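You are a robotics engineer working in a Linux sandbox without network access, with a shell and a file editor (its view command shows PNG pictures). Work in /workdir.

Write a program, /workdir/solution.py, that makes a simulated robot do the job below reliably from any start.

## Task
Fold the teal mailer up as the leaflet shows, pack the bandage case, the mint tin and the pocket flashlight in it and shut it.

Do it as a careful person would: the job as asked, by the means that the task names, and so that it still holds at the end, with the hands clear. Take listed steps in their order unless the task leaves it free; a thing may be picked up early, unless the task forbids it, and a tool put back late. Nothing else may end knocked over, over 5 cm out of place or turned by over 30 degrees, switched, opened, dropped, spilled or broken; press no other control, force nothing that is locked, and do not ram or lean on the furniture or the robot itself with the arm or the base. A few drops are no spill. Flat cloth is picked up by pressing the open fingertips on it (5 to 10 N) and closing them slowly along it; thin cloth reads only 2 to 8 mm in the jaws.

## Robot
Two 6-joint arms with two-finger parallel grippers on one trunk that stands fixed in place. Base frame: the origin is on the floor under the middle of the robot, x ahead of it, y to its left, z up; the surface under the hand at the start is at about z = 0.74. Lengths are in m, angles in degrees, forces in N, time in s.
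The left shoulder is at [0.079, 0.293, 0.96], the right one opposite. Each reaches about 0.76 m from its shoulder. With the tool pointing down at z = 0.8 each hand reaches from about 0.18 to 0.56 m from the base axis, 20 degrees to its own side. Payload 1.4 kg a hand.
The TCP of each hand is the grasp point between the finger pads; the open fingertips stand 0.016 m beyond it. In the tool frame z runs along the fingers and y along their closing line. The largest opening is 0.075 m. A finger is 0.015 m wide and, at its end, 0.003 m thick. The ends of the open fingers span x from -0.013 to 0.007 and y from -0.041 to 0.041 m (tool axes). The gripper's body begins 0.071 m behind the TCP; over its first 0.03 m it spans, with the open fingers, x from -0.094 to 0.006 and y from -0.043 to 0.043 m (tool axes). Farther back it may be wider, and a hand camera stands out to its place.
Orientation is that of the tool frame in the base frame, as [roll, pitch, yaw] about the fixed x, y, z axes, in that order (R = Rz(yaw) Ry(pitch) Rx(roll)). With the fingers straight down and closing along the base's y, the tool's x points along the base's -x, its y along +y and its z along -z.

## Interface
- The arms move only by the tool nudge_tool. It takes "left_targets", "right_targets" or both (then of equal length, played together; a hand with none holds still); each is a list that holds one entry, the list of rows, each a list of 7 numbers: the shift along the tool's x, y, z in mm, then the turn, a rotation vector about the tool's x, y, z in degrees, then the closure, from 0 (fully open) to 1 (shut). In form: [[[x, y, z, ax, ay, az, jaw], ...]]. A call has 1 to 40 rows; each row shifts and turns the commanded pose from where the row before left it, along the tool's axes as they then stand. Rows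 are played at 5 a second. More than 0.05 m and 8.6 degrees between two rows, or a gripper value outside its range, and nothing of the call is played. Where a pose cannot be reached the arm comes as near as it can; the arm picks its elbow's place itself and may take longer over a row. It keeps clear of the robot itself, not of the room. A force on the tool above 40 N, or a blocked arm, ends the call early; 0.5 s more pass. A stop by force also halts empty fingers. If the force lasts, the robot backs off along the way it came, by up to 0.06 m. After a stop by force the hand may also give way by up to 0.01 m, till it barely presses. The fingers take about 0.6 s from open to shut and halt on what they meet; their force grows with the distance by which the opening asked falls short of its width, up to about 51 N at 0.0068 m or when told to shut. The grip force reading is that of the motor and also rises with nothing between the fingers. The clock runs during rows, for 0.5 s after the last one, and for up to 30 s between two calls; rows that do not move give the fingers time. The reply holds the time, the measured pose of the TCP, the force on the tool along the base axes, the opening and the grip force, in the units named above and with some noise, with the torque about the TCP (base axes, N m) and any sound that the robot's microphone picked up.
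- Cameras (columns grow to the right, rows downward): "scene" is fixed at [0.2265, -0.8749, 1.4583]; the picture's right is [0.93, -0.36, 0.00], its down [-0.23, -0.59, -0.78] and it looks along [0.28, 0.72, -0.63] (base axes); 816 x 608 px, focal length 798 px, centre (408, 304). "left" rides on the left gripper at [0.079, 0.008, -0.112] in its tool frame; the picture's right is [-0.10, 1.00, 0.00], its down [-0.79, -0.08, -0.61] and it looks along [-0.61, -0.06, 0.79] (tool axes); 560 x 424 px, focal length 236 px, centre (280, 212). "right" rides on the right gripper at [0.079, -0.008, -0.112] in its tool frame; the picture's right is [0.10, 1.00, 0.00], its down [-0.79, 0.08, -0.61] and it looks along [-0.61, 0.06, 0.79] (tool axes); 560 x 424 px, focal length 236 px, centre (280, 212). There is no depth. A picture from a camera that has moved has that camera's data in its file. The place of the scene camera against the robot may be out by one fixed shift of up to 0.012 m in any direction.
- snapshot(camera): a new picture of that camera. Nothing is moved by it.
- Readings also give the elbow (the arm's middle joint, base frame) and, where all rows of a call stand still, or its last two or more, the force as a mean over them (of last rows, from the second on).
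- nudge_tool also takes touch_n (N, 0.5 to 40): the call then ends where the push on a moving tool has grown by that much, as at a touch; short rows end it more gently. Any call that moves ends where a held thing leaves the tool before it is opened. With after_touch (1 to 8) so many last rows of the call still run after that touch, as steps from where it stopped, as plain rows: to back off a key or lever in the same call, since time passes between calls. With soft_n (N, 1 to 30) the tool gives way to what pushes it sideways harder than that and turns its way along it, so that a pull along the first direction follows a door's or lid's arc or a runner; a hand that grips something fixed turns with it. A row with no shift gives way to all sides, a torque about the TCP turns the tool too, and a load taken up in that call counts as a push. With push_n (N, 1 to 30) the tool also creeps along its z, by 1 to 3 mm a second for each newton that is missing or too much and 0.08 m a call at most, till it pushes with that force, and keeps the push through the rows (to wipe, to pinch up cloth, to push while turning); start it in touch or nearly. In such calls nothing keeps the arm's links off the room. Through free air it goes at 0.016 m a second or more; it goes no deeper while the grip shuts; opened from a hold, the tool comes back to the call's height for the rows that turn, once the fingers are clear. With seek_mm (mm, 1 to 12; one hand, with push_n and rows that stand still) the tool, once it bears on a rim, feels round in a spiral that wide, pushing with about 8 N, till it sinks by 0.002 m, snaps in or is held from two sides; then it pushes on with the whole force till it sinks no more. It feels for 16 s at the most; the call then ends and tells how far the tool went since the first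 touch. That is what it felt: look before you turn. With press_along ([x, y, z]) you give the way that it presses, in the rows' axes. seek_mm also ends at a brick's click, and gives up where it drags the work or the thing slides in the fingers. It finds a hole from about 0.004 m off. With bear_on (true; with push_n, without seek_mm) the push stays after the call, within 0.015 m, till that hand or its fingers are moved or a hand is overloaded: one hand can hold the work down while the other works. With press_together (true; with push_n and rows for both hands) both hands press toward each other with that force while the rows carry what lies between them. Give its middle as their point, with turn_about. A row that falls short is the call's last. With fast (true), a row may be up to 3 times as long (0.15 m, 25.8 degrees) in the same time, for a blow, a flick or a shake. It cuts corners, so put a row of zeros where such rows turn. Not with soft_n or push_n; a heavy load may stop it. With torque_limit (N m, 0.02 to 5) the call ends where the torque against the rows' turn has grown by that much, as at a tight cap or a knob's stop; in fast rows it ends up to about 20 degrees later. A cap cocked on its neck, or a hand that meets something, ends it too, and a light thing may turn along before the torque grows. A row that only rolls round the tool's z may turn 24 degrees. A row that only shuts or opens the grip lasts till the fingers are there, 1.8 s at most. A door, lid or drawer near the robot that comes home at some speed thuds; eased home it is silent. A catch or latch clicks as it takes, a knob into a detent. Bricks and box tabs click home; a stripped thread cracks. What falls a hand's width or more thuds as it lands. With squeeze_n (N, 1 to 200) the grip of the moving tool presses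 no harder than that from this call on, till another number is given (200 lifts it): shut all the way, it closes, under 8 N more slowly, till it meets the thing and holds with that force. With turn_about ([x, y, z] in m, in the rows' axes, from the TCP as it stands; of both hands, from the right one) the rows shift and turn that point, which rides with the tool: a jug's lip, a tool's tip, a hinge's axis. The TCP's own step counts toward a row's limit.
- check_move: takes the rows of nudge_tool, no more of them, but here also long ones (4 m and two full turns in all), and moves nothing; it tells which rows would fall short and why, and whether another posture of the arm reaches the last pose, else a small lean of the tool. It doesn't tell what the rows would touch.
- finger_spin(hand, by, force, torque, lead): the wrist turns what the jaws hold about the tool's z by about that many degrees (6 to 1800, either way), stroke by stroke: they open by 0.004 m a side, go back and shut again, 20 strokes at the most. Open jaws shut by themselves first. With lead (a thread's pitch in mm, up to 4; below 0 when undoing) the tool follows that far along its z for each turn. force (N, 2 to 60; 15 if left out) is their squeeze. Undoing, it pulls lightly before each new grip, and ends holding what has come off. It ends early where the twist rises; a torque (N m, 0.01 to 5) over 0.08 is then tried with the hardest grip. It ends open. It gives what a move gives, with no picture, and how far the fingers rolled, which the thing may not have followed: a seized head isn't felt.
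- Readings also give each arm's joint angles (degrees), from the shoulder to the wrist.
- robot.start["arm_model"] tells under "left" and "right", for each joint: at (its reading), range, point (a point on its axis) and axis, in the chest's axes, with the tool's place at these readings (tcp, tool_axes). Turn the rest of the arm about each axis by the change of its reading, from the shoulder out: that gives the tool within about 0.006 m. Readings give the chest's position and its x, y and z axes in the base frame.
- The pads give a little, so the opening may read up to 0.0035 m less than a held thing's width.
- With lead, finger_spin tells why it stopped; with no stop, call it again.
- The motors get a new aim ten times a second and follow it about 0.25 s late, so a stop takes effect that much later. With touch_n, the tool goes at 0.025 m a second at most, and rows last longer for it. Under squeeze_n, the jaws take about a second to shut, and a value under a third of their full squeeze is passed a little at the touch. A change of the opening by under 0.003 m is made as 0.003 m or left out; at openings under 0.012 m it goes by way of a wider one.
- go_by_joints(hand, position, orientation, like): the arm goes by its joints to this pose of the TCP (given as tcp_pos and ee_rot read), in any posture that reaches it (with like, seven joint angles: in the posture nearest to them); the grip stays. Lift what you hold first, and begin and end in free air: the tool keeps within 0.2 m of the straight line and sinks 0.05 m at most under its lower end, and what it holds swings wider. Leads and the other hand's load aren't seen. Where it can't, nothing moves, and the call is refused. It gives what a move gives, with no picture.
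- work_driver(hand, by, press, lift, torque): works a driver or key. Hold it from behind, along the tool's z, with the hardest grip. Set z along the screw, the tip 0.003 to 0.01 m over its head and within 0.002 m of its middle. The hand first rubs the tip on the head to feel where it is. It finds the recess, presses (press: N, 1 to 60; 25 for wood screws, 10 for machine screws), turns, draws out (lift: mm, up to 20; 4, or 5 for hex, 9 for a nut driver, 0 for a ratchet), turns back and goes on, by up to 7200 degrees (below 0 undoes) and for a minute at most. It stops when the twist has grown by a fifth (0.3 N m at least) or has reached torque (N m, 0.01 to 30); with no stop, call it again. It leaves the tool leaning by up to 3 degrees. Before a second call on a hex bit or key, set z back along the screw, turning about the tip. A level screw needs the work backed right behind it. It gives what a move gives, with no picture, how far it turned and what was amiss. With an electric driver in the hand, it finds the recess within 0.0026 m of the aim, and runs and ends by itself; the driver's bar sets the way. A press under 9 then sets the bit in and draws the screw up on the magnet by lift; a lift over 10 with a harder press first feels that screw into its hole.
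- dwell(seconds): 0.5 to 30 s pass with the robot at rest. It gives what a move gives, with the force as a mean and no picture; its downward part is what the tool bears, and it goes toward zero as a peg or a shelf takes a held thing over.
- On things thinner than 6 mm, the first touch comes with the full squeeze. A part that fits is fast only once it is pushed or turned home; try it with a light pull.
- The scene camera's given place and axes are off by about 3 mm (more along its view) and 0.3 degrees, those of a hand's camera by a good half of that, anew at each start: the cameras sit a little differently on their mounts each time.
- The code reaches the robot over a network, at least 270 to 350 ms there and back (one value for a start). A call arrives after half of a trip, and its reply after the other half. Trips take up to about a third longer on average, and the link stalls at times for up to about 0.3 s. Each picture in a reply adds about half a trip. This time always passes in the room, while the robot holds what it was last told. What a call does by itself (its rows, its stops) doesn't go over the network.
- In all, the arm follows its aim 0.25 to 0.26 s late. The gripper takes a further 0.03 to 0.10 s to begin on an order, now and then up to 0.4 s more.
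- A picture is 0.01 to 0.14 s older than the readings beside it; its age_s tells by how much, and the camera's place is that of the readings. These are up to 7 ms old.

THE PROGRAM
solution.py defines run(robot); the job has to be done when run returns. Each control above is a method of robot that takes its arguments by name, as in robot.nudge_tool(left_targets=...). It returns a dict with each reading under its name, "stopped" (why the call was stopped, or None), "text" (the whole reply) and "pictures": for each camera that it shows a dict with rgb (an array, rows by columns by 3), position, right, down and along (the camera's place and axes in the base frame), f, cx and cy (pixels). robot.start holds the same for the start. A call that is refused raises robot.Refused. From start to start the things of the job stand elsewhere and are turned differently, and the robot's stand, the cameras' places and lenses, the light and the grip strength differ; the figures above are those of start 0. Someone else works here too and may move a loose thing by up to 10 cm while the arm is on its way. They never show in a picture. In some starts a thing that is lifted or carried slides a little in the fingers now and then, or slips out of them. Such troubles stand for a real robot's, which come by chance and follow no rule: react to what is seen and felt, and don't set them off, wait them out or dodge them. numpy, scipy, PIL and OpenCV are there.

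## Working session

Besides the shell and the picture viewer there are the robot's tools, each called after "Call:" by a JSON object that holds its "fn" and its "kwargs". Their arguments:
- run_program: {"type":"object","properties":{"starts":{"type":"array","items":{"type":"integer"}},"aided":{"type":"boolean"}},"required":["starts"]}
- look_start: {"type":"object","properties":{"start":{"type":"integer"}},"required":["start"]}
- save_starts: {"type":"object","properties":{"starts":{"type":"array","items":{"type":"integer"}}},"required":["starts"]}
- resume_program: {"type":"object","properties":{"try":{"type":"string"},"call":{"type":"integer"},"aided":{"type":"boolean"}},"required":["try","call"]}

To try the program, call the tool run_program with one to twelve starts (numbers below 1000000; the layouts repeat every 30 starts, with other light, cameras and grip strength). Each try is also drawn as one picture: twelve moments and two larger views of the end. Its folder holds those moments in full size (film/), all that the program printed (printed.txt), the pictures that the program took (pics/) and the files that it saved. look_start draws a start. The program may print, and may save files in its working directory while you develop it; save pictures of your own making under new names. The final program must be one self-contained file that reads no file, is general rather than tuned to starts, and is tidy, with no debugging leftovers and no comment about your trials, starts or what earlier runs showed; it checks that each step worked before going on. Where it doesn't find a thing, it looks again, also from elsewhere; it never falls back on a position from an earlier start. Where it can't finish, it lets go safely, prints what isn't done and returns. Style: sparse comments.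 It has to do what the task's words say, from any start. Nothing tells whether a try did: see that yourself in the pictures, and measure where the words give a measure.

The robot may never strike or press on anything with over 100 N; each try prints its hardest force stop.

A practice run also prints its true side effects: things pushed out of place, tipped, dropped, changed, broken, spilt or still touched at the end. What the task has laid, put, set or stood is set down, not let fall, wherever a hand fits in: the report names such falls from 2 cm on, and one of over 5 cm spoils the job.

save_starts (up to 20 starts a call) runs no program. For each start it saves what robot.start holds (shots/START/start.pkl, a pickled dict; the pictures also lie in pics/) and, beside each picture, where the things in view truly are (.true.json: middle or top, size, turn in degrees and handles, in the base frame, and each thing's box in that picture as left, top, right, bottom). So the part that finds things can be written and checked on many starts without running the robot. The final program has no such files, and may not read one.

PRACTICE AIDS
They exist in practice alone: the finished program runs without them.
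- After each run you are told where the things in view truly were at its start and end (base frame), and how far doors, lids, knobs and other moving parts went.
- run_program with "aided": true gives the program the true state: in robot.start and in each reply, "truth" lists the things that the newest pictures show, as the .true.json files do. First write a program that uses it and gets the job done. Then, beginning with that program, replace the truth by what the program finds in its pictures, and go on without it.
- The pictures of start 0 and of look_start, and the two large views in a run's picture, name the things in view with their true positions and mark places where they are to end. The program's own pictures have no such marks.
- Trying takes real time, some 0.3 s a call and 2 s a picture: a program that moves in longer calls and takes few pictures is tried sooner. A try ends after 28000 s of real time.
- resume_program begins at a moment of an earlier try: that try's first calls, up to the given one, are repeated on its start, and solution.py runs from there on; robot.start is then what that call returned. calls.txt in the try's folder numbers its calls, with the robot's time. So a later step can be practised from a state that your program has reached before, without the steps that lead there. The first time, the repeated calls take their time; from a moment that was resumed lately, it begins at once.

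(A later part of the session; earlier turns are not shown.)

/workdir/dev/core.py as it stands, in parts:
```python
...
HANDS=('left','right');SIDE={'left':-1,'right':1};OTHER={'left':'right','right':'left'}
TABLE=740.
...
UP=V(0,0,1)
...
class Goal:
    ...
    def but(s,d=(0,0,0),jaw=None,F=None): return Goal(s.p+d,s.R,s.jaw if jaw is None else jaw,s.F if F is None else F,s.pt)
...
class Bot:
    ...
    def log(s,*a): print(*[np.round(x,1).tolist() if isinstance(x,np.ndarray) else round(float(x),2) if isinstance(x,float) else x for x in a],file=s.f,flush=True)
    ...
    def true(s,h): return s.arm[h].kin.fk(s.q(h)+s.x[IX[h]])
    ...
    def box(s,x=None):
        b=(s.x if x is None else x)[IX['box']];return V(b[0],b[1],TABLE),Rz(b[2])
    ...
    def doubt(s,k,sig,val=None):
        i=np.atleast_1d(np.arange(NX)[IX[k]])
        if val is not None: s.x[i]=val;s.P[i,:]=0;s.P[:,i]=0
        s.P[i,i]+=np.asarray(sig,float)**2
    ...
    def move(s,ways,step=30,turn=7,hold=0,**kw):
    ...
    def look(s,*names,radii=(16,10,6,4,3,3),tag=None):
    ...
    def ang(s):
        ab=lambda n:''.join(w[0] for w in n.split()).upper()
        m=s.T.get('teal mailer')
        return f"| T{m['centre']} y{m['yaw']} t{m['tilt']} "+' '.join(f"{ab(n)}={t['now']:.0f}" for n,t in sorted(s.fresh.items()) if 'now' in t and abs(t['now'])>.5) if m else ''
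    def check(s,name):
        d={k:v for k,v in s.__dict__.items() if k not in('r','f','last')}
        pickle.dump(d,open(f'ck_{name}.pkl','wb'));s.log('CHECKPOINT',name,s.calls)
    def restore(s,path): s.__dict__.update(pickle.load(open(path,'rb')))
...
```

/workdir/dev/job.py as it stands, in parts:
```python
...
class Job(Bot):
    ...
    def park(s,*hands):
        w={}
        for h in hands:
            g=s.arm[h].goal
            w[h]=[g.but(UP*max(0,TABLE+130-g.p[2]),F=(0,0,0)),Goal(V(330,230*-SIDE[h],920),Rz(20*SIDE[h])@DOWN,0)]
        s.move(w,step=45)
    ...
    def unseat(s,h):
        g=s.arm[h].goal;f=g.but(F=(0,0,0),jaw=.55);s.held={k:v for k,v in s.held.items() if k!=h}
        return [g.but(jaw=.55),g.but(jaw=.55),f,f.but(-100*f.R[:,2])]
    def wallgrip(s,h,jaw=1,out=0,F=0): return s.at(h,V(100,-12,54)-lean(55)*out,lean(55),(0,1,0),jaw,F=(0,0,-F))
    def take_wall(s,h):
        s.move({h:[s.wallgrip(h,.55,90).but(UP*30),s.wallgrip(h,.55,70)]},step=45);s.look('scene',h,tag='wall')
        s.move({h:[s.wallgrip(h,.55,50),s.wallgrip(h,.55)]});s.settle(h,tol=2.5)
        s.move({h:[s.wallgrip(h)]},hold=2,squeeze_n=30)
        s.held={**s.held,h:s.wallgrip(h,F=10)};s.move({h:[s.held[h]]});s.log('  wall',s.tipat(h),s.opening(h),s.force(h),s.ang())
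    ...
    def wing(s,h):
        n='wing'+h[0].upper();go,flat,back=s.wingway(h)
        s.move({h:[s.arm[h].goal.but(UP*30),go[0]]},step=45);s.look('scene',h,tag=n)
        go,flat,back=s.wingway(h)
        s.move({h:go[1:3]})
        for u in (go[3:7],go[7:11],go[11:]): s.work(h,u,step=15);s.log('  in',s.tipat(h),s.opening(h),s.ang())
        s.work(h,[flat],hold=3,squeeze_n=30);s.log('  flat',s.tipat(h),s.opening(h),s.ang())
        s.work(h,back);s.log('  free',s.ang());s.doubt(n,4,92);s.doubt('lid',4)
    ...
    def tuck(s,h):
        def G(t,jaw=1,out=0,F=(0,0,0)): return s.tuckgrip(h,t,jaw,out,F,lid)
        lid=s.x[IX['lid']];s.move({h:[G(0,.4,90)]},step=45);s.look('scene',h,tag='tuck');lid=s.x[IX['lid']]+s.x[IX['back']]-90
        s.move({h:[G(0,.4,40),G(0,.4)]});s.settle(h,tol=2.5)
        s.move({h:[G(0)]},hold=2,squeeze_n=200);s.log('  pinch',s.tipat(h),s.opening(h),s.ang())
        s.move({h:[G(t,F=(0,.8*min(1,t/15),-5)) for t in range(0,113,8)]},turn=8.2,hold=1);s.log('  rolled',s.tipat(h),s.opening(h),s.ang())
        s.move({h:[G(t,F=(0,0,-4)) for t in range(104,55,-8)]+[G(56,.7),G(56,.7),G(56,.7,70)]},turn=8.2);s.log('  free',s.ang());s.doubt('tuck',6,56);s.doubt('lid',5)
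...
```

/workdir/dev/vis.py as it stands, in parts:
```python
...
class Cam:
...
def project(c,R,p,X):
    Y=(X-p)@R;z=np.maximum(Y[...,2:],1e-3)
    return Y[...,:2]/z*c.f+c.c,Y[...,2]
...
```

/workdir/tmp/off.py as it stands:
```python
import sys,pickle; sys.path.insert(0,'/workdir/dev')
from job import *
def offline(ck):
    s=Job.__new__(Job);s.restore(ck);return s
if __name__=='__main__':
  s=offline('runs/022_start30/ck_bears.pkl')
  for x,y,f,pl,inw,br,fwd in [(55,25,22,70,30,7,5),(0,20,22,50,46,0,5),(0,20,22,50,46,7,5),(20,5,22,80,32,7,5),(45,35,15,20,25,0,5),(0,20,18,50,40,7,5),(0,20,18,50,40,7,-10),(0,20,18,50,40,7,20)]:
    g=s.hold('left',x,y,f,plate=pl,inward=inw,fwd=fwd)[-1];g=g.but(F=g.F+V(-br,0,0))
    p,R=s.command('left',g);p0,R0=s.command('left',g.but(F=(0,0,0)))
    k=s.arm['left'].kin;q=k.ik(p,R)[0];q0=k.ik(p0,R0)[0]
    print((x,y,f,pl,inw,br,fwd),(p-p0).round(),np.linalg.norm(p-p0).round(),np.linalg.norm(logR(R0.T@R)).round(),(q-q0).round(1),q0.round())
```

```bash
cd /workdir; cat tmp/lg; cat tmp/sheet.py; cat tmp/geo.py; cat runs/049_start30/log.txt | cut -c1-260; ls runs/049_start30 runs/049_start30/film
```

```text
#!/bin/bash
d=$(ls -d /workdir/runs/*|tail -1); cat $d/log.txt | cut -c1-330 | sed -E 's/, 0.74[12]\]/]/;s/ t0 / /;/settle/d' | sed -E "$1"
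import sys,glob,os
from PIL import Image,ImageDraw
# usage: sheet.py [run] cols scale crop(x0,y0,x1,y1 or -) names...
a=sys.argv[1:]
d=sorted(glob.glob('/workdir/runs/*'))[-1]
if a[0].startswith('r'): d=glob.glob('/workdir/runs/%03d_*'%int(a.pop(0)[1:]))[0]
cols=int(a[0]);sc=float(a[1]);crop=None if a[2]=='-' else tuple(map(int,a[2].split(',')))
fs=[]
for n in a[3:]: fs+=sorted(glob.glob(f'{d}/pics/*{n}*.png')) or sorted(glob.glob(f'{d}/{n}*.png'))
ims=[]
for f in fs:
    im=Image.open(f).convert('RGB')
    if crop: im=im.crop(crop)
    im=im.resize((int(im.width*sc),int(im.height*sc)),Image.LANCZOS); ImageDraw.Draw(im).text((3,3),os.path.basename(f),fill=(255,255,0)); ims.append(im)
w=max(i.width for i in ims);h=max(i.height for i in ims)
W=Image.new('RGB',(w*cols,h*((len(ims)+cols-1)//cols)))
for k,i in enumerate(ims): W.paste(i,(k%cols*w,k//cols*h))
W.save('/workdir/tmp/a.png')
import sys; sys.path.insert(0,'/workdir/dev'); sys.path.insert(0,'/workdir/tmp')
from job import *
from off import offline
from scipy.spatial import cKDTree
def boxpts(x,y,z,d=5):
    g=np.stack(np.meshgrid(*[np.linspace(a,b,max(2,int((b-a)/d)+1)) for a,b in(x,y,z)],indexing='ij'),-1)
    m=np.ones(g.shape[:3],bool);m[1:-1,1:-1,1:-1]=False;return g[m]
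def capsule(a,b,r,d=7):
    L=np.linalg.norm(b-a);e=(b-a)/max(L,1e-6);u=unit(np.cross(e,[.3,.5,.81]));v=np.cross(e,u)
    return np.array([a+e*t+r*(u*np.cos(p)+v*np.sin(p)) for t in np.linspace(0,L,int(L/d)+2) for p in np.linspace(0,6.28,int(6.28*r/d),endpoint=False)])
def parts(jaw):
    F=[]
    for z in np.arange(16,-66,-2.5):
        x0=np.interp(-z,[-16,-6,8,30,52],[-4,-13,-25,-50,-94]);t=np.interp(-z,[-16,10,60],[2.5,6,24])
        for x in np.linspace(x0,6,int((6-x0)/3)+2): F+=[(x,(1-jaw)*37.5,z),(x,(1-jaw)*37.5+t,z)]
    F=np.array(F)
    return {'f+':F,'f-':F*[1,-1,1],'body':np.vstack([boxpts((-94,6),(-43,43),(-95,-71)),capsule(V(-45,0,-95),V(-45,0,-200),30),boxpts((-115,-15),(-30,30),(-205,-150),8)]),
      'cam':np.vstack([boxpts((76,100),(-18,18),(-133,-109)),capsule(V(-15,0,-121),V(80,0,-121),5,4)])}
def hand(s,h,g,arm=True):
    D={k:v@g.R.T+g.p for k,v in parts(g.jaw).items()}
    q,e=s.arm[h].kin.ik(g.p,g.R,s.arm[h].q+s.x[IX[h]],clip=False);P=s.arm[h].kin.fk(q,True)[3];lim=s.arm[h].kin.lim
    D['arm']=np.vstack([capsule(P[2],P[3],35,10),capsule(P[3],P[4],35,10)])
    return D,q,e,min((q-lim[:,0]).min(),(lim[:,1]-q).min())
def card(s,ang):
    o,B=s.box();F=frames(ang);out={}
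    for k,m in MODEL.items():
        P=np.array(m[3],np.float32);lo,hi=P.min(0),P.max(0)
        G=np.stack(np.meshgrid(*[np.linspace(a,b,int((b-a)/3)+2) for a,b in zip(lo,hi)]),-1).reshape(-1,2)
        G=G[[cv2.pointPolygonTest(P,tuple(map(float,p)),True)>=-.01 for p in G]]
        out[k]=(np.c_[G,np.full(len(G),T/2)]@F[k][0].T+F[k][1])@B.T+o
    return out
def near(A,Bs,lim):
    r=[]
    for kb,b in Bs.items():
        t=cKDTree(b)
        for ka,a in A.items():
            d=t.query(a,distance_upper_bound=lim)[0].min()
            if d<lim: r.append((d,f'{ka}/{kb} {d:.0f}'))
    return ', '.join(x for _,x in sorted(r))
def report(s,goals,ang=None,lim=15,name='',skip=()):
    H={};t=name
    for h,g in goals.items():
        H[h],q,e,m=hand(s,h,g);A=np.vstack(list(H[h].values()));B=np.vstack([H[h][k] for k in('body','cam','arm')])
        t+=f' | {h[0]} m{m:.0f}'+(f' UNREACH{e:.0f}' if e>1 else '')+f' x{A[A[:,2]<910][:,0].min(initial=999):.0f} z{B[:,2].min()-TABLE:.0f}'
        if ang is not None: t+=' '+near(H[h],{k:v for k,v in card(s,ang).items() if k not in skip},lim)
    if len(H)>1: t+=' | hands '+near(H['left'],H['right'],30)
    print(t);return H
def picture(s,H,ang,path='tmp/a.png'):
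    o,B=s.box();ims=[]
    for ax in((0,1,2),(0,2,1),(1,2,0)):
        im=np.full((420,480,3),255,np.uint8);pts=[];col=[]
        for k,v in card(s,ang).items(): pts.append(v);col+=[(160,150+hash(k)%80,40)]*len(v)
        for h,D in H.items():
            for k,v in D.items(): pts.append(v);col+=[((200,60,60) if h=='left' else (60,60,200)) if k!='arm' else (170,170,170)]*len(v)
        P=(np.vstack(pts)-o)@B
        for i in np.argsort(P[:,ax[2]]*(-1 if ax[2]==1 else 1)): cv2.circle(im,(int(240+P[i,ax[0]]*.85),int((240 if ax[1]==1 else 400)-P[i,ax[1]]*.85)),1,col[i],-1)
        ims.append(im)
    cv2.imwrite(path,np.hstack(ims))
look wall [(222, 305), (108, 222)] med 0.29 box [425.9, -13.4, -93.8] front=89 back=89 fearR=90 bearR=90 outerR=90 topR=90 innerR=90 fearL=90 bearL=90 outerL=90 topL=90 innerL=90
  wall [-100.9, -10.5, 51.4] 8.9 [-5.1, 1.3, 13.7] | T[0.416, -0.012, 0.741] y-94.0 t0 BW=89 FW=89 LFE=90 LIW=89 LLW=-1 LOW=90 LWT=91 RIW=99 RWT=81
look wingR [(219, 296), (174, 222)] med 0.36 box [425.4, -13.9, -93.9] front=90 back=89 fearR=90 bearR=90 outerR=90 topR=90 innerR=90 fearL=90 bearL=90 outerL=90 topL=90 innerL=90
  in [126.5, 38.1, 125.3] 40.8 | T[0.414, -0.013, 0.742] y-95.0 t0 BW=91 FW=89 LFE=90 LIW=89 LLW=-1 LOW=90 LWT=91 RBE=90 RIW=99 RLW=24 ROW=90 RWT=80
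  in [79.4, 15.6, 125.7] 49.7 | T[0.414, -0.013, 0.743] y-95.0 t1 FW=89 LFE=90 LIW=89 LLW=-1 LOW=90 LWT=91 RBE=90 RIW=99 RLW=105 ROW=90 RWT=80
  in [52.5, 48.7, 127.1] 13.0 | T[0.415, -0.013, 0.742] y-94.0 t0 FW=89 LFE=90 LIW=89 LLW=-1 LOW=90 LWT=91 RBE=90 RIW=99 RLW=165 ROW=90 RWT=80
  flat [52.6, 58.2, 127.1] 7.0 | T[0.415, -0.013, 0.742] y-94.0 t1 FW=89 LFE=90 LIW=89 LLW=-1 LOW=90 LWT=91 RBE=90 RIW=99 RLW=172 ROW=90 RWT=80
  free | T[0.415, -0.013, 0.741] y-94.0 t0 BW=90 FW=89 LFE=90 LIW=89 LLW=-1 LOW=90 LWT=91 RBE=90 RLW=93 ROW=90 RWT=80
EXTRA left hand out of reach, approached as far as the arm can row 10 (row 10: the arm would meet the robot's body; short by 0.007 m and 0.0 degrees)
STOP None
CHECKPOINT wingR 173
EXTRA right hand out of reach, approached as far as the arm can row 14 (row 14: the arm would meet the robot's body; short by 0.014 m and 0.0 degrees)
STOP None
look wall [(2, 285), (11, 224)] med 0.09 box [425.3, -14.0, -93.9] front=90 back=89 fearR=90 bearR=90 outerR=90 topR=90 innerR=90 wingR=92 fearL=90 bearL=90 outerL=90 topL=90 innerL=90
EXTRA right hand out of reach, approached as far as the arm can row 1 (row 1: the arm would meet the robot's body; short by 0.028 m and 1.0 degrees)
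STOP None
EXTRA right hand out of reach, approached as far as the arm can row 1 (row 1: the arm would meet the robot's body; short by 0.029 m and 1.0 degrees)
STOP None
EXTRA right hand out of reach, approached as far as the arm can row 1 (row 1: the arm would meet the robot's body; short by 0.035 m and 4.0 degrees)
STOP None
  wall [105.8, -86.3, 120.8] 18.9 [0.2, -1.0, -0.5] | T[0.382, 0.003, 0.741] y-90.0 t0 BW=90 FW=89 LFE=90 LLW=-1 LWT=89 L=-1 RFE=90 RIW=99 RLW=93 ROW=90 RWT=80
LIMIT left 0.01 [-1.7, 58.3, 44.5, 95.1, 19.9, -104.7] [520.7, 154.9, 930.0]
look wingL [(3, 286), (9, 250)] med 0.48 box [425.3, -14.1, -93.9] front=90 back=89 fearR=90 bearR=90 outerR=90 topR=90 innerR=90 wingR=92 fearL=90 bearL=90 outerL=90 topL=90 innerL=90
EXTRA right hand out of reach, approached as far as the arm can row 1 (row 1: the arm would meet the robot's body; short by 0.023 m and 3.0 degrees)
STOP None
  in [-136.6, 73.6, 121.1] 11.9 | T[0.382, 0.003, 0.741] y-90.0 t0 FW=89 LIW=90 LLW=-1 LOW=90 LWT=89 L=-1 RFE=90 RIW=99 RLW=93 ROW=90 RWT=80
EXTRA right hand out of reach, approached as far as the arm can row 1 (row 1: the arm would meet the robot's body; short by 0.021 m and 2.0 degrees)
STOP None
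  in [-133.0, 65.6, 122.1] 17.0 | T[0.382, 0.003, 0.741] y-90.0 t0 FW=89 LIW=90 LLW=-1 LOW=90 LWT=89 L=-1 RFE=90 RIW=99 RLW=93 ROW=90 RWT=80
EXTRA right hand out of reach, approached as far as the arm can row 1 (row 1: the arm would meet the robot's body; short by 0.021 m and 2.0 degrees)
STOP None
  in [-122.0, 58.6, 121.7] 21.1 | T[0.382, 0.003, 0.741] y-90.0 t0 FW=89 LIW=90 LLW=-1 LOW=90 LWT=89 L=-1 RFE=90 RIW=99 RLW=93 ROW=90 RWT=80
EXTRA right hand out of reach, approached as far as the arm can row 1 (row 1: the arm would meet the robot's body; short by 0.035 m and 4.0 degrees)
STOP None
  flat [-103.5, 56.5, 125.1] 15.9 | T[0.382, 0.003, 0.741] y-90.0 t0 LIW=90 LLW=-1 LOW=90 LWT=89 L=-1 RFE=90 RIW=99 RLW=93 ROW=90 RWT=80
EXTRA right hand out of reach, approached as far as the arm can row 1 (row 1: the arm would meet the robot's body; short by 0.034 m and 4.0 degrees)
STOP None
  free | T[0.381, 0.003, 0.741] y-90.0 t0 BW=90 LIW=90 LLW=-1 LWT=89 L=-1 RFE=90 RIW=99 RLW=93 ROW=90 RWT=80
look end [(4, 288), (8, 243), (4, 243)] med 0.38 box [425.3, -14.1, -93.9] front=90 back=89 fearR=90 bearR=90 outerR=90 topR=90 innerR=90 wingR=92 fearL=90 bearL=90 outerL=90 topL=90 innerL=90 wingL=92
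| T[0.341, 0.016, 0.741] y-60.0 t0 LIW=90 LLW=2 LOW=90 LWT=89 L=1 RFE=90 RIW=99 RLW=93 ROW=90 RWT=80
CHECKPOINT wings 193
runs/049_start30:
calls.txt
ck_wingR.pkl
ck_wings.pkl
film
film.png
log.txt
pics
printed.txt
solution.py
v159_wall.png
v165_wingR.png
v176_wall.png
v182_wingL.png
v193_end.png

runs/049_start30/film:
00_284s.png
01_302s.png
02_320s.png
03_320s.png
04_325s.png
05_336s.png
06_355s.png
07_359s.png
08_368s.png
09_368s.png
10_386s.png
11_388s.png
```

View /workdir/start0/pics/000_scene.png

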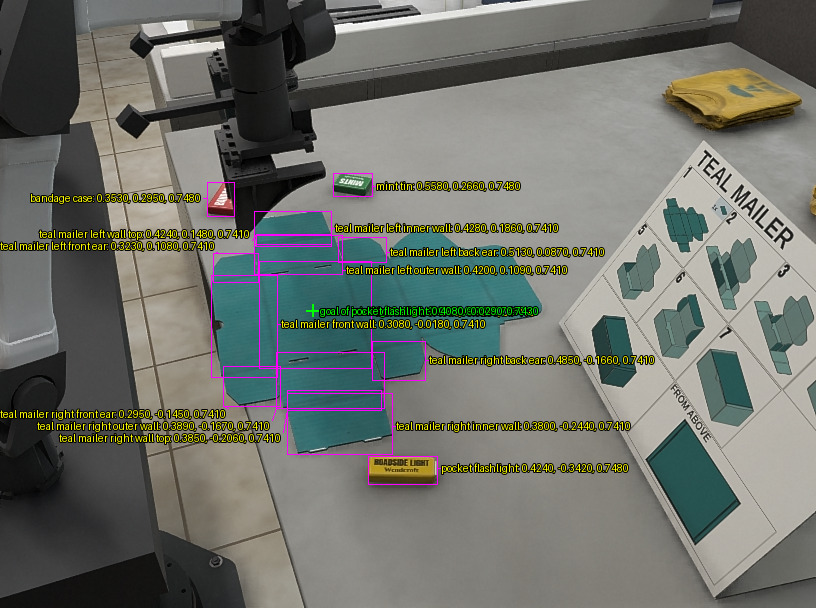

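```bash
cd /workdir; python3 - <<'E'
import re
t=open('dev/job.py').read()
t=t.replace("return [g.but(jaw=.55),g.but(jaw=.55),f,f.but(-100*f.R[:,2])]","return [g.but(jaw=.55),g.but(jaw=.55),f,f.but(s.box()[1]@V(0,-.15,1)*(TABLE+125-f.p[2]))]")
t=t.replace("s.move({h:[s.wallgrip(h,.55,90).but(UP*30),s.wallgrip(h,.55,70)]},step=45)","s.move({h:[s.wallgrip(h,.55,20).but(UP*90),s.wallgrip(h,.55,20).but(UP*50)]},step=45)")
t=t.replace("s.move({h:[s.wallgrip(h,.55,50),s.wallgrip(h,.55)]})","s.move({h:[s.wallgrip(h,.55,20).but(UP*30),s.wallgrip(h,.55)]})")
open('dev/job.py','w').write(t)
E
cat > solution.py <<'E'
import sys; sys.path.insert(0,'/workdir/dev')
from job import *
def run(robot):
    s=Job(robot);s.restore('/workdir/runs/048_start30/ck_closed.pkl');s.doubt('back',1,89.5);s.doubt('front',1,89.5);s.doubt('box',(4,4,2))
    s.take_wall('left');s.wing('right');s.move({'left':s.unseat('left')});s.park(*HANDS);s.check('wingR')
    s.take_wall('right');s.wing('left');s.move({'right':s.unseat('right')});s.park(*HANDS);s.look('scene',*HANDS,tag='end');s.log(s.ang());s.check('wings')
    s.tuck('right');s.park('right');s.look('scene',*HANDS,tag='end');s.log(s.ang());s.check('tuck')
E
```

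```text
(no output)
```

Call:
{"fn": "resume_program", "kwargs": {"try": "048_start30", "call": 156, "aided": true}}

```text
start 30: the program ran to its end; ended at 418 s after 52 calls; force stops 1, the hardest at 40 N; side effects: welcome box right dust is still touched; picture: runs/050_start30/film.png
truly, at the start (base frame, m): teal mailer middle [0.404, -0.029, 0.741], turned -96.0 degrees; bandage case middle [0.353, 0.296, 0.748], turned 60.0 degrees; teal mailer inside top [0.408, -0.029, 0.743], turned -96.0 degrees; mint tin middle [0.558, 0.266, 0.748], turned 144.0 degrees; pocket flashlight middle [0.424, -0.342, 0.748], turned -22.0 degrees; teal mailer left front ear middle [0.323, 0.108, 0.741], turned to -0.0 degrees (shut 90.0, open 0.0); teal mailer right front ear middle [0.295, -0.145, 0.741], turned to -0.0 degrees (shut 90.0, open 0.0); teal mailer front wall middle [0.308, -0.018, 0.741], turned to 0.0 degrees (shut 90.0, open 0.0); teal mailer right outer wall middle [0.389, -0.167, 0.741], turned to 0.0 degrees (shut 90.0, open 0.0); teal mailer left outer wall middle [0.42, 0.109, 0.741], turned to 0.0 degrees (shut 90.0, open 0.0); teal mailer left wall top middle [0.424, 0.148, 0.741], turned to 0.0 degrees (shut 90.0, open 0.0); teal mailer right wall top middle [0.385, -0.206, 0.741], turned to 0.0 degrees (shut 90.0, open 0.0); teal mailer left inner wall middle [0.428, 0.186, 0.741], turned to 0.0 degrees (shut 90.0, open 0.0); teal mailer right inner wall middle [0.38, -0.244, 0.741], turned to 0.0 degrees (shut 90.0, open 0.0); teal mailer right back ear middle [0.485, -0.166, 0.741], turned to 0.0 degrees (shut 90.0, open 0.0); teal mailer back wall middle [0.501, -0.04, 0.741], turned to -0.0 degrees (shut 90.0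, open 0.0)
truly, at the end (base frame, m): teal mailer middle [0.304, 0.035, 0.744], turned -129.0 degrees; bandage case middle [0.353, 0.296, 0.748], turned 60.0 degrees; teal mailer inside top [0.307, 0.033, 0.746], turned -129.0 degrees; mint tin middle [0.558, 0.266, 0.748], turned 144.0 degrees; teal mailer right lid wing middle [0.264, -0.081, 0.871], turned to 29.6 degrees (shut 90.0, open 0.0); teal mailer right wall top middle [0.243, -0.044, 0.816], turned to 78.2 degrees (shut 90.0, open 0.0); teal mailer tuck flap middle [0.338, 0.007, 0.963], turned to 0.5 degrees (shut 90.0, open 0.0); teal mailer lid middle [0.347, 0.0, 0.872], turned to 9.0 degrees (shut 90.0, open 0.0); teal mailer left wall top middle [0.37, 0.111, 0.815], turned to 89.2 degrees (shut 90.0, open 0.0); teal mailer right inner wall middle [0.244, -0.04, 0.782], turned to 101.1 degrees (shut 90.0, open 0.0); teal mailer right outer wall middle [0.24, -0.046, 0.78], turned to 89.7 degrees (shut 90.0, open 0.0); teal mailer left front ear middle [0.342, 0.134, 0.78], turned to 89.5 degrees (shut 90.0, open 0.0); teal mailer left lid wing middle [0.422, 0.092, 0.872], turned to 1.3 degrees (shut 90.0, open 0.0); teal mailer left outer wall middle [0.37, 0.115, 0.78], turned to 89.6 degrees (shut 90.0, open 0.0); teal mailer front wall middle [0.257, 0.073, 0.782], turned to 89.5 degrees (shut 90.0, open 0.0); teal mailer back wall middle [0.352, -0.004, 0.777], turned to 90.8 degrees (shut 90.0, open 0.0)
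truly, parts that move: teal mailer left front ear turns from 90 (shut) to 0 (open) degrees: -0 at the start, -0 to 90 on the way, 89.5 at the end; teal mailer right front ear turns from 90 (shut) to 0 (open) degrees: -0 at the start, -0 to 89.8 on the way, 89.6 at the end; teal mailer front wall turns from 90 (shut) to 0 (open) degrees: 0 at the start, 0 to 89.5 on the way, 89.5 at the end; teal mailer right outer wall turns from 90 (shut) to 0 (open) degrees: 0 at the start, 0 to 90.2 on the way, 89.7 at the end; teal mailer left outer wall turns from 90 (shut) to 0 (open) degrees: 0 at the start, 0 to 90.3 on the way, 89.6 at the end; teal mailer left wall top turns from 90 (shut) to 0 (open) degrees: 0 at the start, 0 to 91 on the way, 89.2 at the end; teal mailer right wall top turns from 90 (shut) to 0 (open) degrees: 0 at the start, 0 to 80.6 on the way, 78.2 at the end; teal mailer left inner wall turns from 90 (shut) to 0 (open) degrees: 0 at the start, 0 to 90.1 on the way, 90.1 at the end
```

```bash
cd /workdir; tmp/lg 's/ [LR](IW|OW|WT|BE|FE)=[0-9]+//g;s/ (outer|top|inner|fear|bear)[LR]=[0-9]+//g'
```

```text
look wall [(205, 285), (112, 157)] med 0.3 box [425.7, -13.5, -93.8] front=89 back=89
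  wall [-99.8, -10.8, 52.2] 8.9 [-2.6, 1.2, 12.5] | T[0.415, -0.015] y-94.0 BW=89 FW=89 LLW=-1
look wingR [(206, 278), (172, 226)] med 0.42 box [425.1, -14.1, -93.9] front=90 back=89
  in [126.9, 38.9, 125.7] 40.8 | T[0.413, -0.016] y-95.0 BW=91 FW=89 LLW=-1 L=7 RLW=22
  in [96.2, 40.8, 129.3] 49.4 | T[0.412, -0.016, 0.743] y-95.0 t1 BW=91 FW=89 LLW=-1 L=11 RLW=51
  in [55.6, 60.4, 129.9] 13.5 | T[0.412, -0.016] y-96.0 BW=91 FW=89 LLW=-1 L=7 RLW=24
  flat [55.6, 65.7, 129.9] 0.0 | T[0.412, -0.015] y-96.0 BW=91 FW=89 LLW=-1 L=5 RLW=29
  free | T[0.406, -0.021] y-98.0 BW=91 FW=89 LLW=-1 L=4 RLW=24 TF=1
EXTRA stopped in row 3 (left hand) the force on the tool passed its limit at 40 N (the readings are from after the stop); the commanded pose is now the measured one
STOP stopped in row 3 (left hand): the force on the tool passed its limit at 40 N (the readings are from after the stop); the commanded pose is now the measured one
CHECKPOINT wingR 173
look wall [(20, 275), (31, 161)] med 0.79 box [424.8, -14.2, -94.0] front=90 back=89 wingR=92
  wall [98.6, -15.1, 49.6] 8.9 [0.9, 0.3, 8.0] | T[0.389, -0.009] y-92.0 BW=90 FW=89 LLW=-1 L=3 RLW=24
LIMIT left 0.01 [-1.6, 58.9, 43.5, 95.5, 19.8, -105.1] [520.9, 154.6, 930.0]
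look wingL [(43, 278), (7, 237)] med 0.92 box [424.7, -14.1, -94.0] front=90 back=89 wingR=92
  in [-120.0, 30.1, 123.1] 40.8 | T[0.389, -0.009] y-92.0 BW=91 FW=89 LLW=8 RLW=24
  in [-82.4, 25.5, 125.7] 49.7 | T[0.388, -0.009] y-92.0 BW=91 FW=89 LLW=14 L=12 RLW=24
  in [-50.9, 50.3, 123.0] 15.1 | T[0.388, -0.009] y-92.0 BW=91 FW=89 LLW=3 L=6 RLW=24 TF=1
  flat [-50.8, 59.3, 122.3] 0.0 | T[0.388, -0.009] y-92.0 BW=91 FW=89 LLW=2 L=5 RLW=24 TF=1
  free | T[0.384, -0.007] y-90.0 BW=91 FW=89 LLW=1 L=4 RLW=24 TF=1
look end [(2, 284), (18, 237), (24, 230)] med 0.39 box [424.6, -14.2, -94.0] front=90 back=89 lid=7 wingR=92 wingL=91
| T[0.371, -0.021] y-93.0 FW=89 LLW=1 L=3 RLW=24 TF=1
CHECKPOINT wings 195
LIMIT right 0.02 [-8.4, 34.4, 94.7, 73.3, 5.2, -117.2] [449.5, -183.0, 946.8]
LIMIT right 0.01 [-8.4, 55.8, 76.7, 139.2, 5.2, -189.9] [457.4, -179.8, 949.6]
look tuck [(0, 279), (24, 138)] med 0.27 box [424.6, -14.1, -94.0] front=90 back=89 lid=7 wingR=92 wingL=91
LIMIT right 0.01 [-4.2, 54.0, 76.7, 139.9, 1.3, -188.4] [460.3, -155.0, 949.7]
LIMIT right 0.01 [-0.5, 55.2, 76.0, 140.3, -2.4, -188.1] [463.1, -130.1, 949.9]
LIMIT right 0.01 [2.5, 55.9, 75.4, 140.5, -5.3, -188.1] [464.4, -110.1, 949.9]
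LIMIT right 0.01 [5.4, 56.4, 74.4, 141.1, -8.3, -188.1] [465.8, -90.2, 949.9]
LIMIT right 0.01 [5.2, 57.1, 73.7, 141.8, -9.0, -189.6] [465.8, -90.2, 949.9]
LIMIT right 0.01 [5.0, 57.8, 73.0, 142.5, -9.7, -190.3] [465.8, -90.2, 949.9]
LIMIT right 0.01 [5.0, 57.8, 73.0, 142.5, -9.7, -190.3] [465.8, -90.2, 949.9]
LIMIT right 0.01 [5.0, 57.8, 73.0, 142.5, -9.7, -190.3] [465.8, -90.2, 949.9]
  pinch [73.4, 33.1, 131.4] 0.0 | T[0.36, 0.004] y-93.0 BW=91 FW=89 LLW=1 L=4 RLW=24
LIMIT right 0.01 [5.0, 58.6, 73.3, 141.8, -9.7, -190.2] [465.8, -90.2, 949.9]
LIMIT right 0.01 [5.0, 59.3, 73.7, 141.2, -9.7, -190.1] [465.8, -90.2, 949.9]
LIMIT right 0.01 [5.3, 55.7, 79.0, 138.0, -9.7, -197.5] [463.2, -90.0, 949.4]
LIMIT right 0.01 [5.5, 54.0, 82.7, 135.7, -10.0, -205.1] [460.7, -89.8, 948.6]
LIMIT right 0.01 [5.8, 52.7, 86.0, 133.6, -9.9, -212.7] [458.3, -89.6, 947.4]
LIMIT right 0.0 [6.0, 51.9, 88.9, 131.6, -10.0, -220.4] [456.2, -89.5, 945.9]
LIMIT right 0.0 [6.1, 51.4, 91.4, 129.7, -10.1, -228.2] [454.2, -89.4, 944.1]
LIMIT right 0.0 [6.3, 51.4, 93.5, 127.8, -10.2, -236.0] [452.5, -89.2, 942.1]
LIMIT right 0.0 [6.4, 52.4, 95.1, 126.0, -10.3, -243.9] [451.1, -89.1, 939.8]
LIMIT right 0.0 [6.5, 53.5, 96.3, 124.3, -10.4, -251.8] [450.1, -89.1, 937.4]
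LIMIT right 0.0 [6.6, 54.4, 97.0, 122.7, -10.4, -259.7] [449.3, -89.0, 934.8]
LIMIT right 0.0 [6.6, 55.6, 97.2, 121.4, -10.5, -267.6] [449.0, -89.0, 932.2]
LIMIT right 0.0 [6.6, 57.0, 96.5, 120.2, -10.5, -275.6] [449.0, -89.0, 929.6]
LIMIT right 0.0 [6.6, 58.6, 95.2, 119.4, -10.4, -283.6] [449.4, -89.0, 926.9]
LIMIT right 0.01 [6.4, 60.3, 94.0, 118.8, -10.2, -291.6] [450.1, -89.1, 924.4]
LIMIT right 0.01 [6.2, 62.1, 92.4, 118.5, -9.9, -299.7] [451.2, -89.1, 922.0]
  rolled [79.0, -65.9, 84.0] 0.0 | T[0.312, 0.012] y-115.0 BW=91 FW=89 LLW=1 L=4 RLW=24
LIMIT right 0.0 [6.6, 58.7, 95.1, 119.1, -9.4, -291.2] [450.1, -89.1, 924.4]
LIMIT right 0.0 [6.7, 57.0, 96.3, 120.0, -9.5, -283.2] [449.4, -89.0, 926.9]
LIMIT right 0.0 [6.8, 55.4, 97.0, 120.9, -9.6, -275.1] [449.0, -89.0, 929.6]
LIMIT right 0.0 [6.8, 54.0, 97.2, 122.1, -9.6, -267.1] [449.0, -89.0, 932.2]
LIMIT right 0.0 [6.7, 52.8, 96.5, 123.5, -9.5, -259.1] [449.3, -89.0, 934.8]
LIMIT right 0.0 [6.6, 51.9, 95.2, 125.1, -9.4, -251.2] [450.1, -89.1, 937.4]
LIMIT right 0.0 [6.4, 51.3, 94.0, 126.8, -9.1, -243.2] [451.1, -89.1, 939.8]
LIMIT right 0.0 [6.4, 50.2, 93.5, 126.9, -9.1, -244.1] [451.1, -89.1, 939.8]
LIMIT right 0.0 [6.4, 50.2, 93.5, 126.9, -9.1, -244.1] [451.1, -89.1, 939.8]
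LIMIT right 0.01 [2.1, 49.7, 95.6, 125.7, -4.7, -244.1] [449.5, -112.4, 939.8]
LIMIT right 0.01 [-1.8, 49.5, 96.1, 125.5, -0.7, -244.2] [447.9, -135.7, 939.8]
LIMIT right 0.01 [-5.8, 49.6, 95.9, 125.5, 3.2, -244.1] [446.3, -159.0, 939.8]
  free | T[0.311, 0.013] y-115.0 BW=91 FW=89 LLW=1 L=4 RLW=24
LIMIT right 0.01 [-5.8, 49.6, 95.9, 125.5, 3.2, -244.1] [446.3, -159.0, 939.8]
LIMIT right 0.02 [-5.8, 52.4, 109.2, 161.9, -3.3, -290.8] [440.8, -162.4, 938.1]
LIMIT right 0.0 [-5.2, 46.7, 111.5, 151.0, -8.5, -273.2] [435.2, -165.7, 936.4]
LIMIT right 0.0 [-4.4, 42.8, 115.7, 148.9, -14.0, -266.8] [429.7, -169.1, 934.7]
LIMIT right 0.01 [-3.5, 39.1, 119.6, 148.6, -19.8, -262.0] [424.1, -172.5, 933.0]
LIMIT right 0.01 [-2.3, 35.7, 122.9, 150.1, -25.8, -257.6] [418.6, -175.9, 931.3]
LIMIT right 0.01 [-0.7, 32.4, 125.6, 151.6, -32.0, -253.4] [413.1, -179.3, 929.6]
LIMIT right 0.01 [1.1, 29.5, 127.7, 153.7, -38.2, -249.2] [407.5, -182.6, 927.9]
LIMIT right 0.01 [3.1, 26.8, 129.2, 156.4, -44.5, -244.9] [402.0, -186.0, 926.2]
LIMIT right 0.0 [5.2, 24.6, 130.1, 159.5, -50.6, -240.6] [396.5, -189.4, 924.5]
LIMIT right 0.0 [7.4, 22.9, 130.5, 163.1, -56.5, -236.1] [390.9, -192.8, 922.8]
LIMIT right 0.0 [9.5, 21.6, 130.4, 167.0, -62.1, -231.5] [385.4, -196.2, 921.1]
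LIMIT right 0.0 [11.4, 20.8, 129.1, 171.2, -67.2, -226.9] [379.8, -199.6, 919.3]
LIMIT right 0.0 [13.1, 20.4, 128.3, 175.6, -71.9, -222.2] [374.3, -202.9, 917.6]
LIMIT right 0.0 [14.6, 20.6, 127.4, 180.2, -76.0, -217.5] [368.8, -206.3, 915.9]
LIMIT right 0.0 [15.7, 22.0, 126.4, 184.9, -79.5, -212.8] [363.2, -209.7, 914.2]
LIMIT right 0.0 [16.6, 22.8, 125.3, 189.6, -82.5, -208.2] [357.7, -213.1, 912.5]
LIMIT right 0.0 [17.1, 23.8, 124.2, 194.3, -84.9, -203.6] [352.2, -216.5, 910.8]
LIMIT right 0.0 [17.3, 24.9, 123.1, 199.0, -86.8, -199.1] [346.6, -219.9, 909.1]
LIMIT right 0.0 [17.3, 26.1, 122.1, 203.6, -88.3, -194.8] [341.1, -223.2, 907.4]
LIMIT right 0.0 [16.7, 27.5, 121.2, 208.1, -89.4, -190.6] [335.5, -226.6, 905.7]
LIMIT right 0.0 [15.9, 28.9, 120.5, 212.5, -90.2, -186.6] [330.0, -230.0, 904.0]
look end [(6, 302), (4, 267), (2, 76)] med 0.7 box [424.6, -14.1, -94.0] front=90 back=89 lid=6 tuck=56 wingR=92 wingL=91
| T[0.304, 0.035, 0.744] y-129.0 t3 BW=91 FW=90 LLW=1 L=9 RLW=30
CHECKPOINT tuck 208
```

```bash
cd /workdir
python3 - <<'E'
import pickle,numpy as np,cv2
ims=[]
for k in range(30):
    p=pickle.load(open(f'shots/{k}/start.pkl','rb'))['pictures']['scene']
    im=cv2.resize(np.array(p['rgb']),(326,243),interpolation=cv2.INTER_AREA);cv2.putText(im,str(k),(3,16),0,.6,(255,0,0),2);ims.append(im)
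cv2.imwrite('tmp/a.png',np.vstack([np.hstack(ims[i:i+6]) for i in range(0,30,6)])[...,::-1])
E
python3 -c "
import json;d=json.load(open('/workdir/shots/3/pics/000_scene.true.json'));print(type(d));print([ (t['name']) for t in (d if isinstance(d,list) else d['things'])])"; ls shots/3 shots/3/pics
```

```text
<class 'dict'>
['teal mailer', 'bandage case', 'teal mailer inside', 'mint tin', 'pocket flashlight', 'teal mailer right outer wall', 'teal mailer right wall top', 'teal mailer right front ear', 'teal mailer right inner wall', 'teal mailer right back ear', 'teal mailer front wall', 'teal mailer back wall', 'teal mailer right lid wing', 'teal mailer lid', 'teal mailer left front ear', 'teal mailer left outer wall']
shots/3:
pics
start.pkl

shots/3/pics:
000_left.json
000_left.png
000_left.true.json
000_right.json
000_right.png
000_right.true.json
000_scene.json
000_scene.png
000_scene.true.json
```

View /workdir/tmp/a.png

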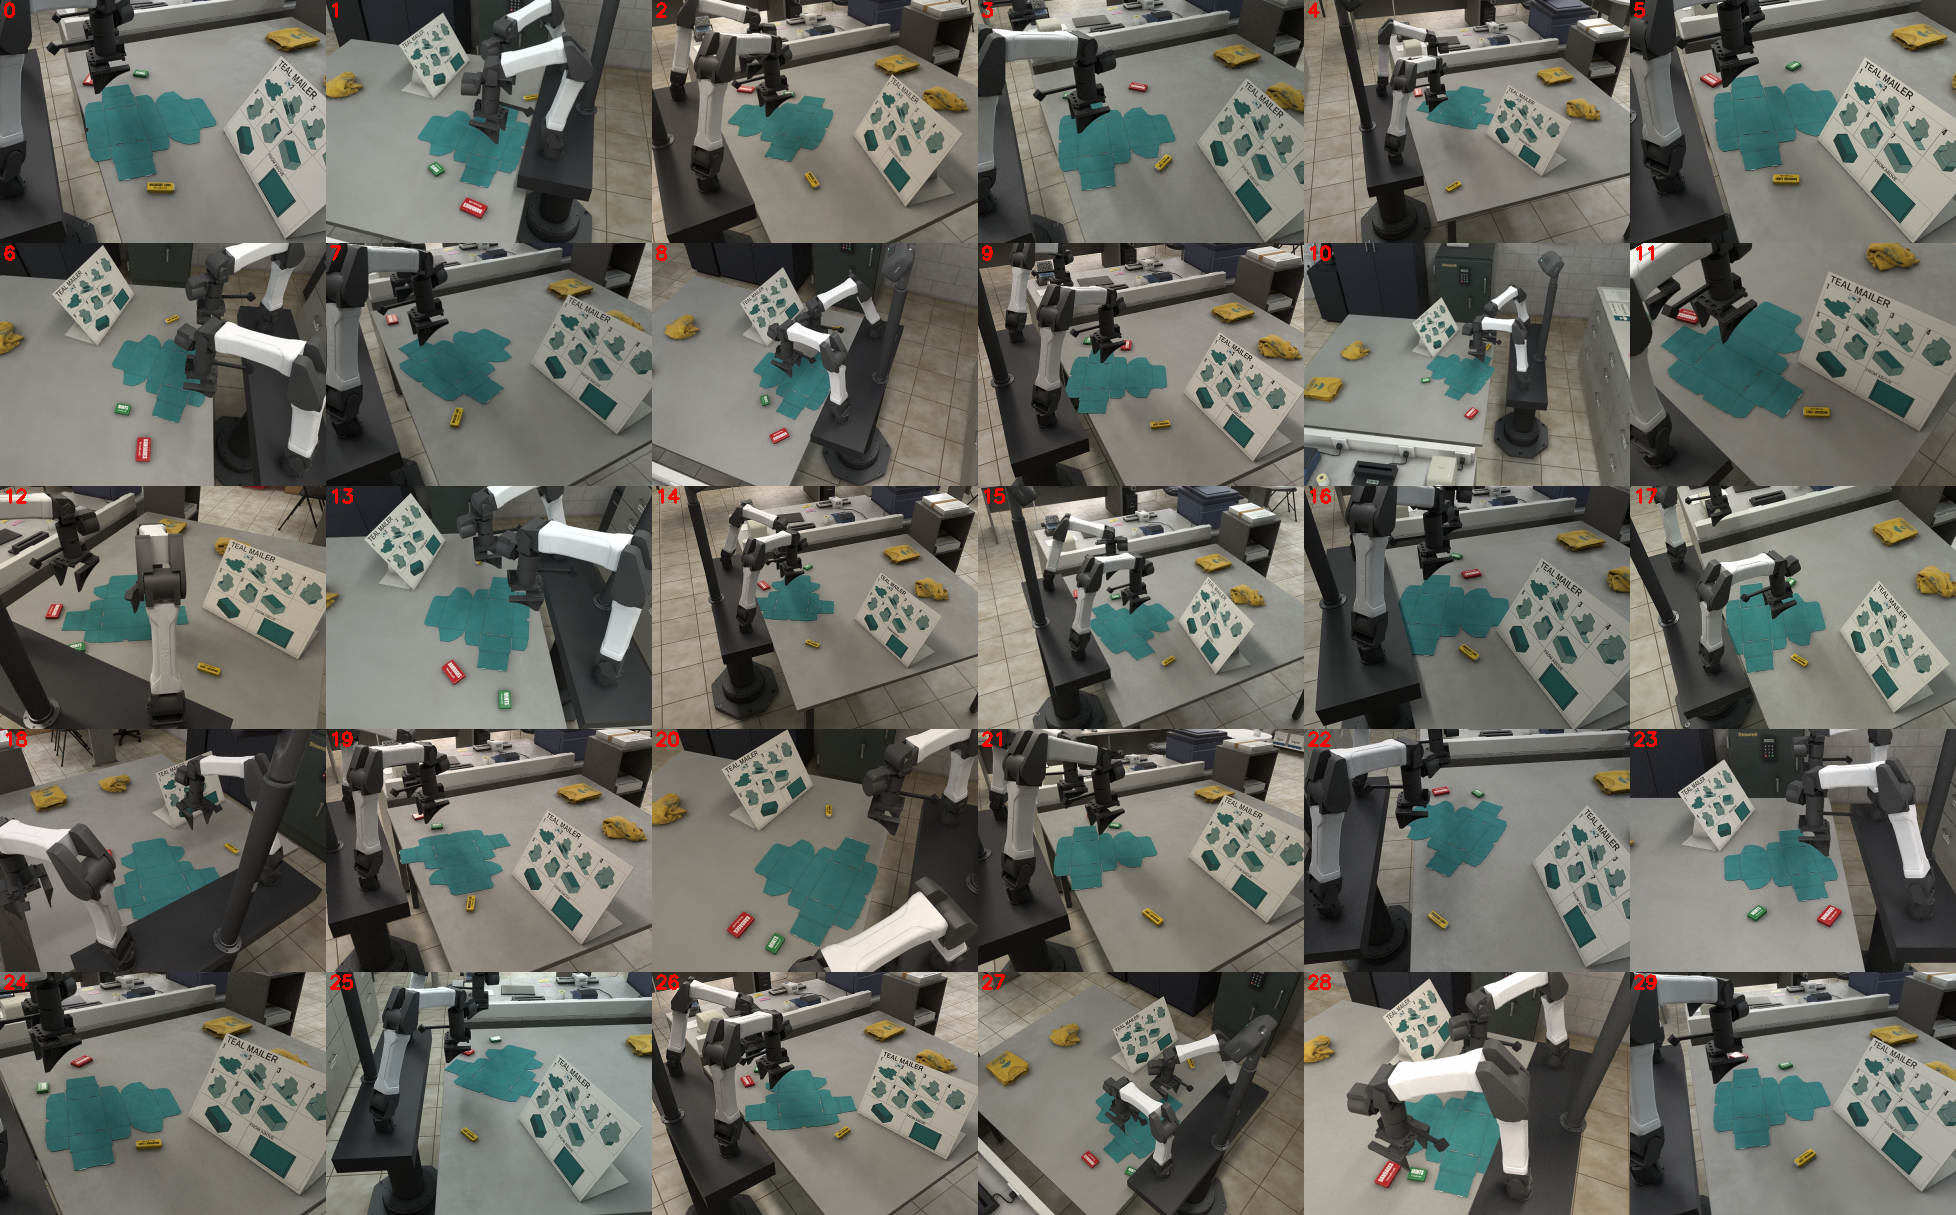

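```bash
cd /workdir; cat > tmp/top.py <<'E'
import sys; sys.path.insert(0,'/workdir/dev')
import pickle,numpy as np,cv2
from vis import *
ims=[]
xs=np.arange(950,100,-3.);ys=np.arange(450,-600,-3.)
G=np.stack([*np.meshgrid(xs,ys,indexing='ij'),np.full((len(xs),len(ys)),740.)],-1)
for k in range(30):
    c=Cam(pickle.load(open(f'shots/{k}/start.pkl','rb'))['pictures']['scene'])
    u,d=project(c,c.R,c.p,G);im=cv2.remap(c.rgb,u[...,0].astype('f4'),u[...,1].astype('f4'),cv2.INTER_LINEAR)
    for x in range(200,901,100): im[int((950-x)/3),::3]=(255,255,0) if x!=600 else (255,0,0)
    for y in range(-500,401,100): im[::3,int((450-y)/3)]=(255,255,0) if y else (255,0,0)
    cv2.putText(im,str(k),(3,16),0,.6,(255,0,0),2);ims.append(im)
cv2.imwrite('tmp/a.png',np.vstack([np.hstack(ims[i:i+6]) for i in range(0,30,6)])[...,::-1])
E
python3 tmp/top.py
```

```text
(no output)
```

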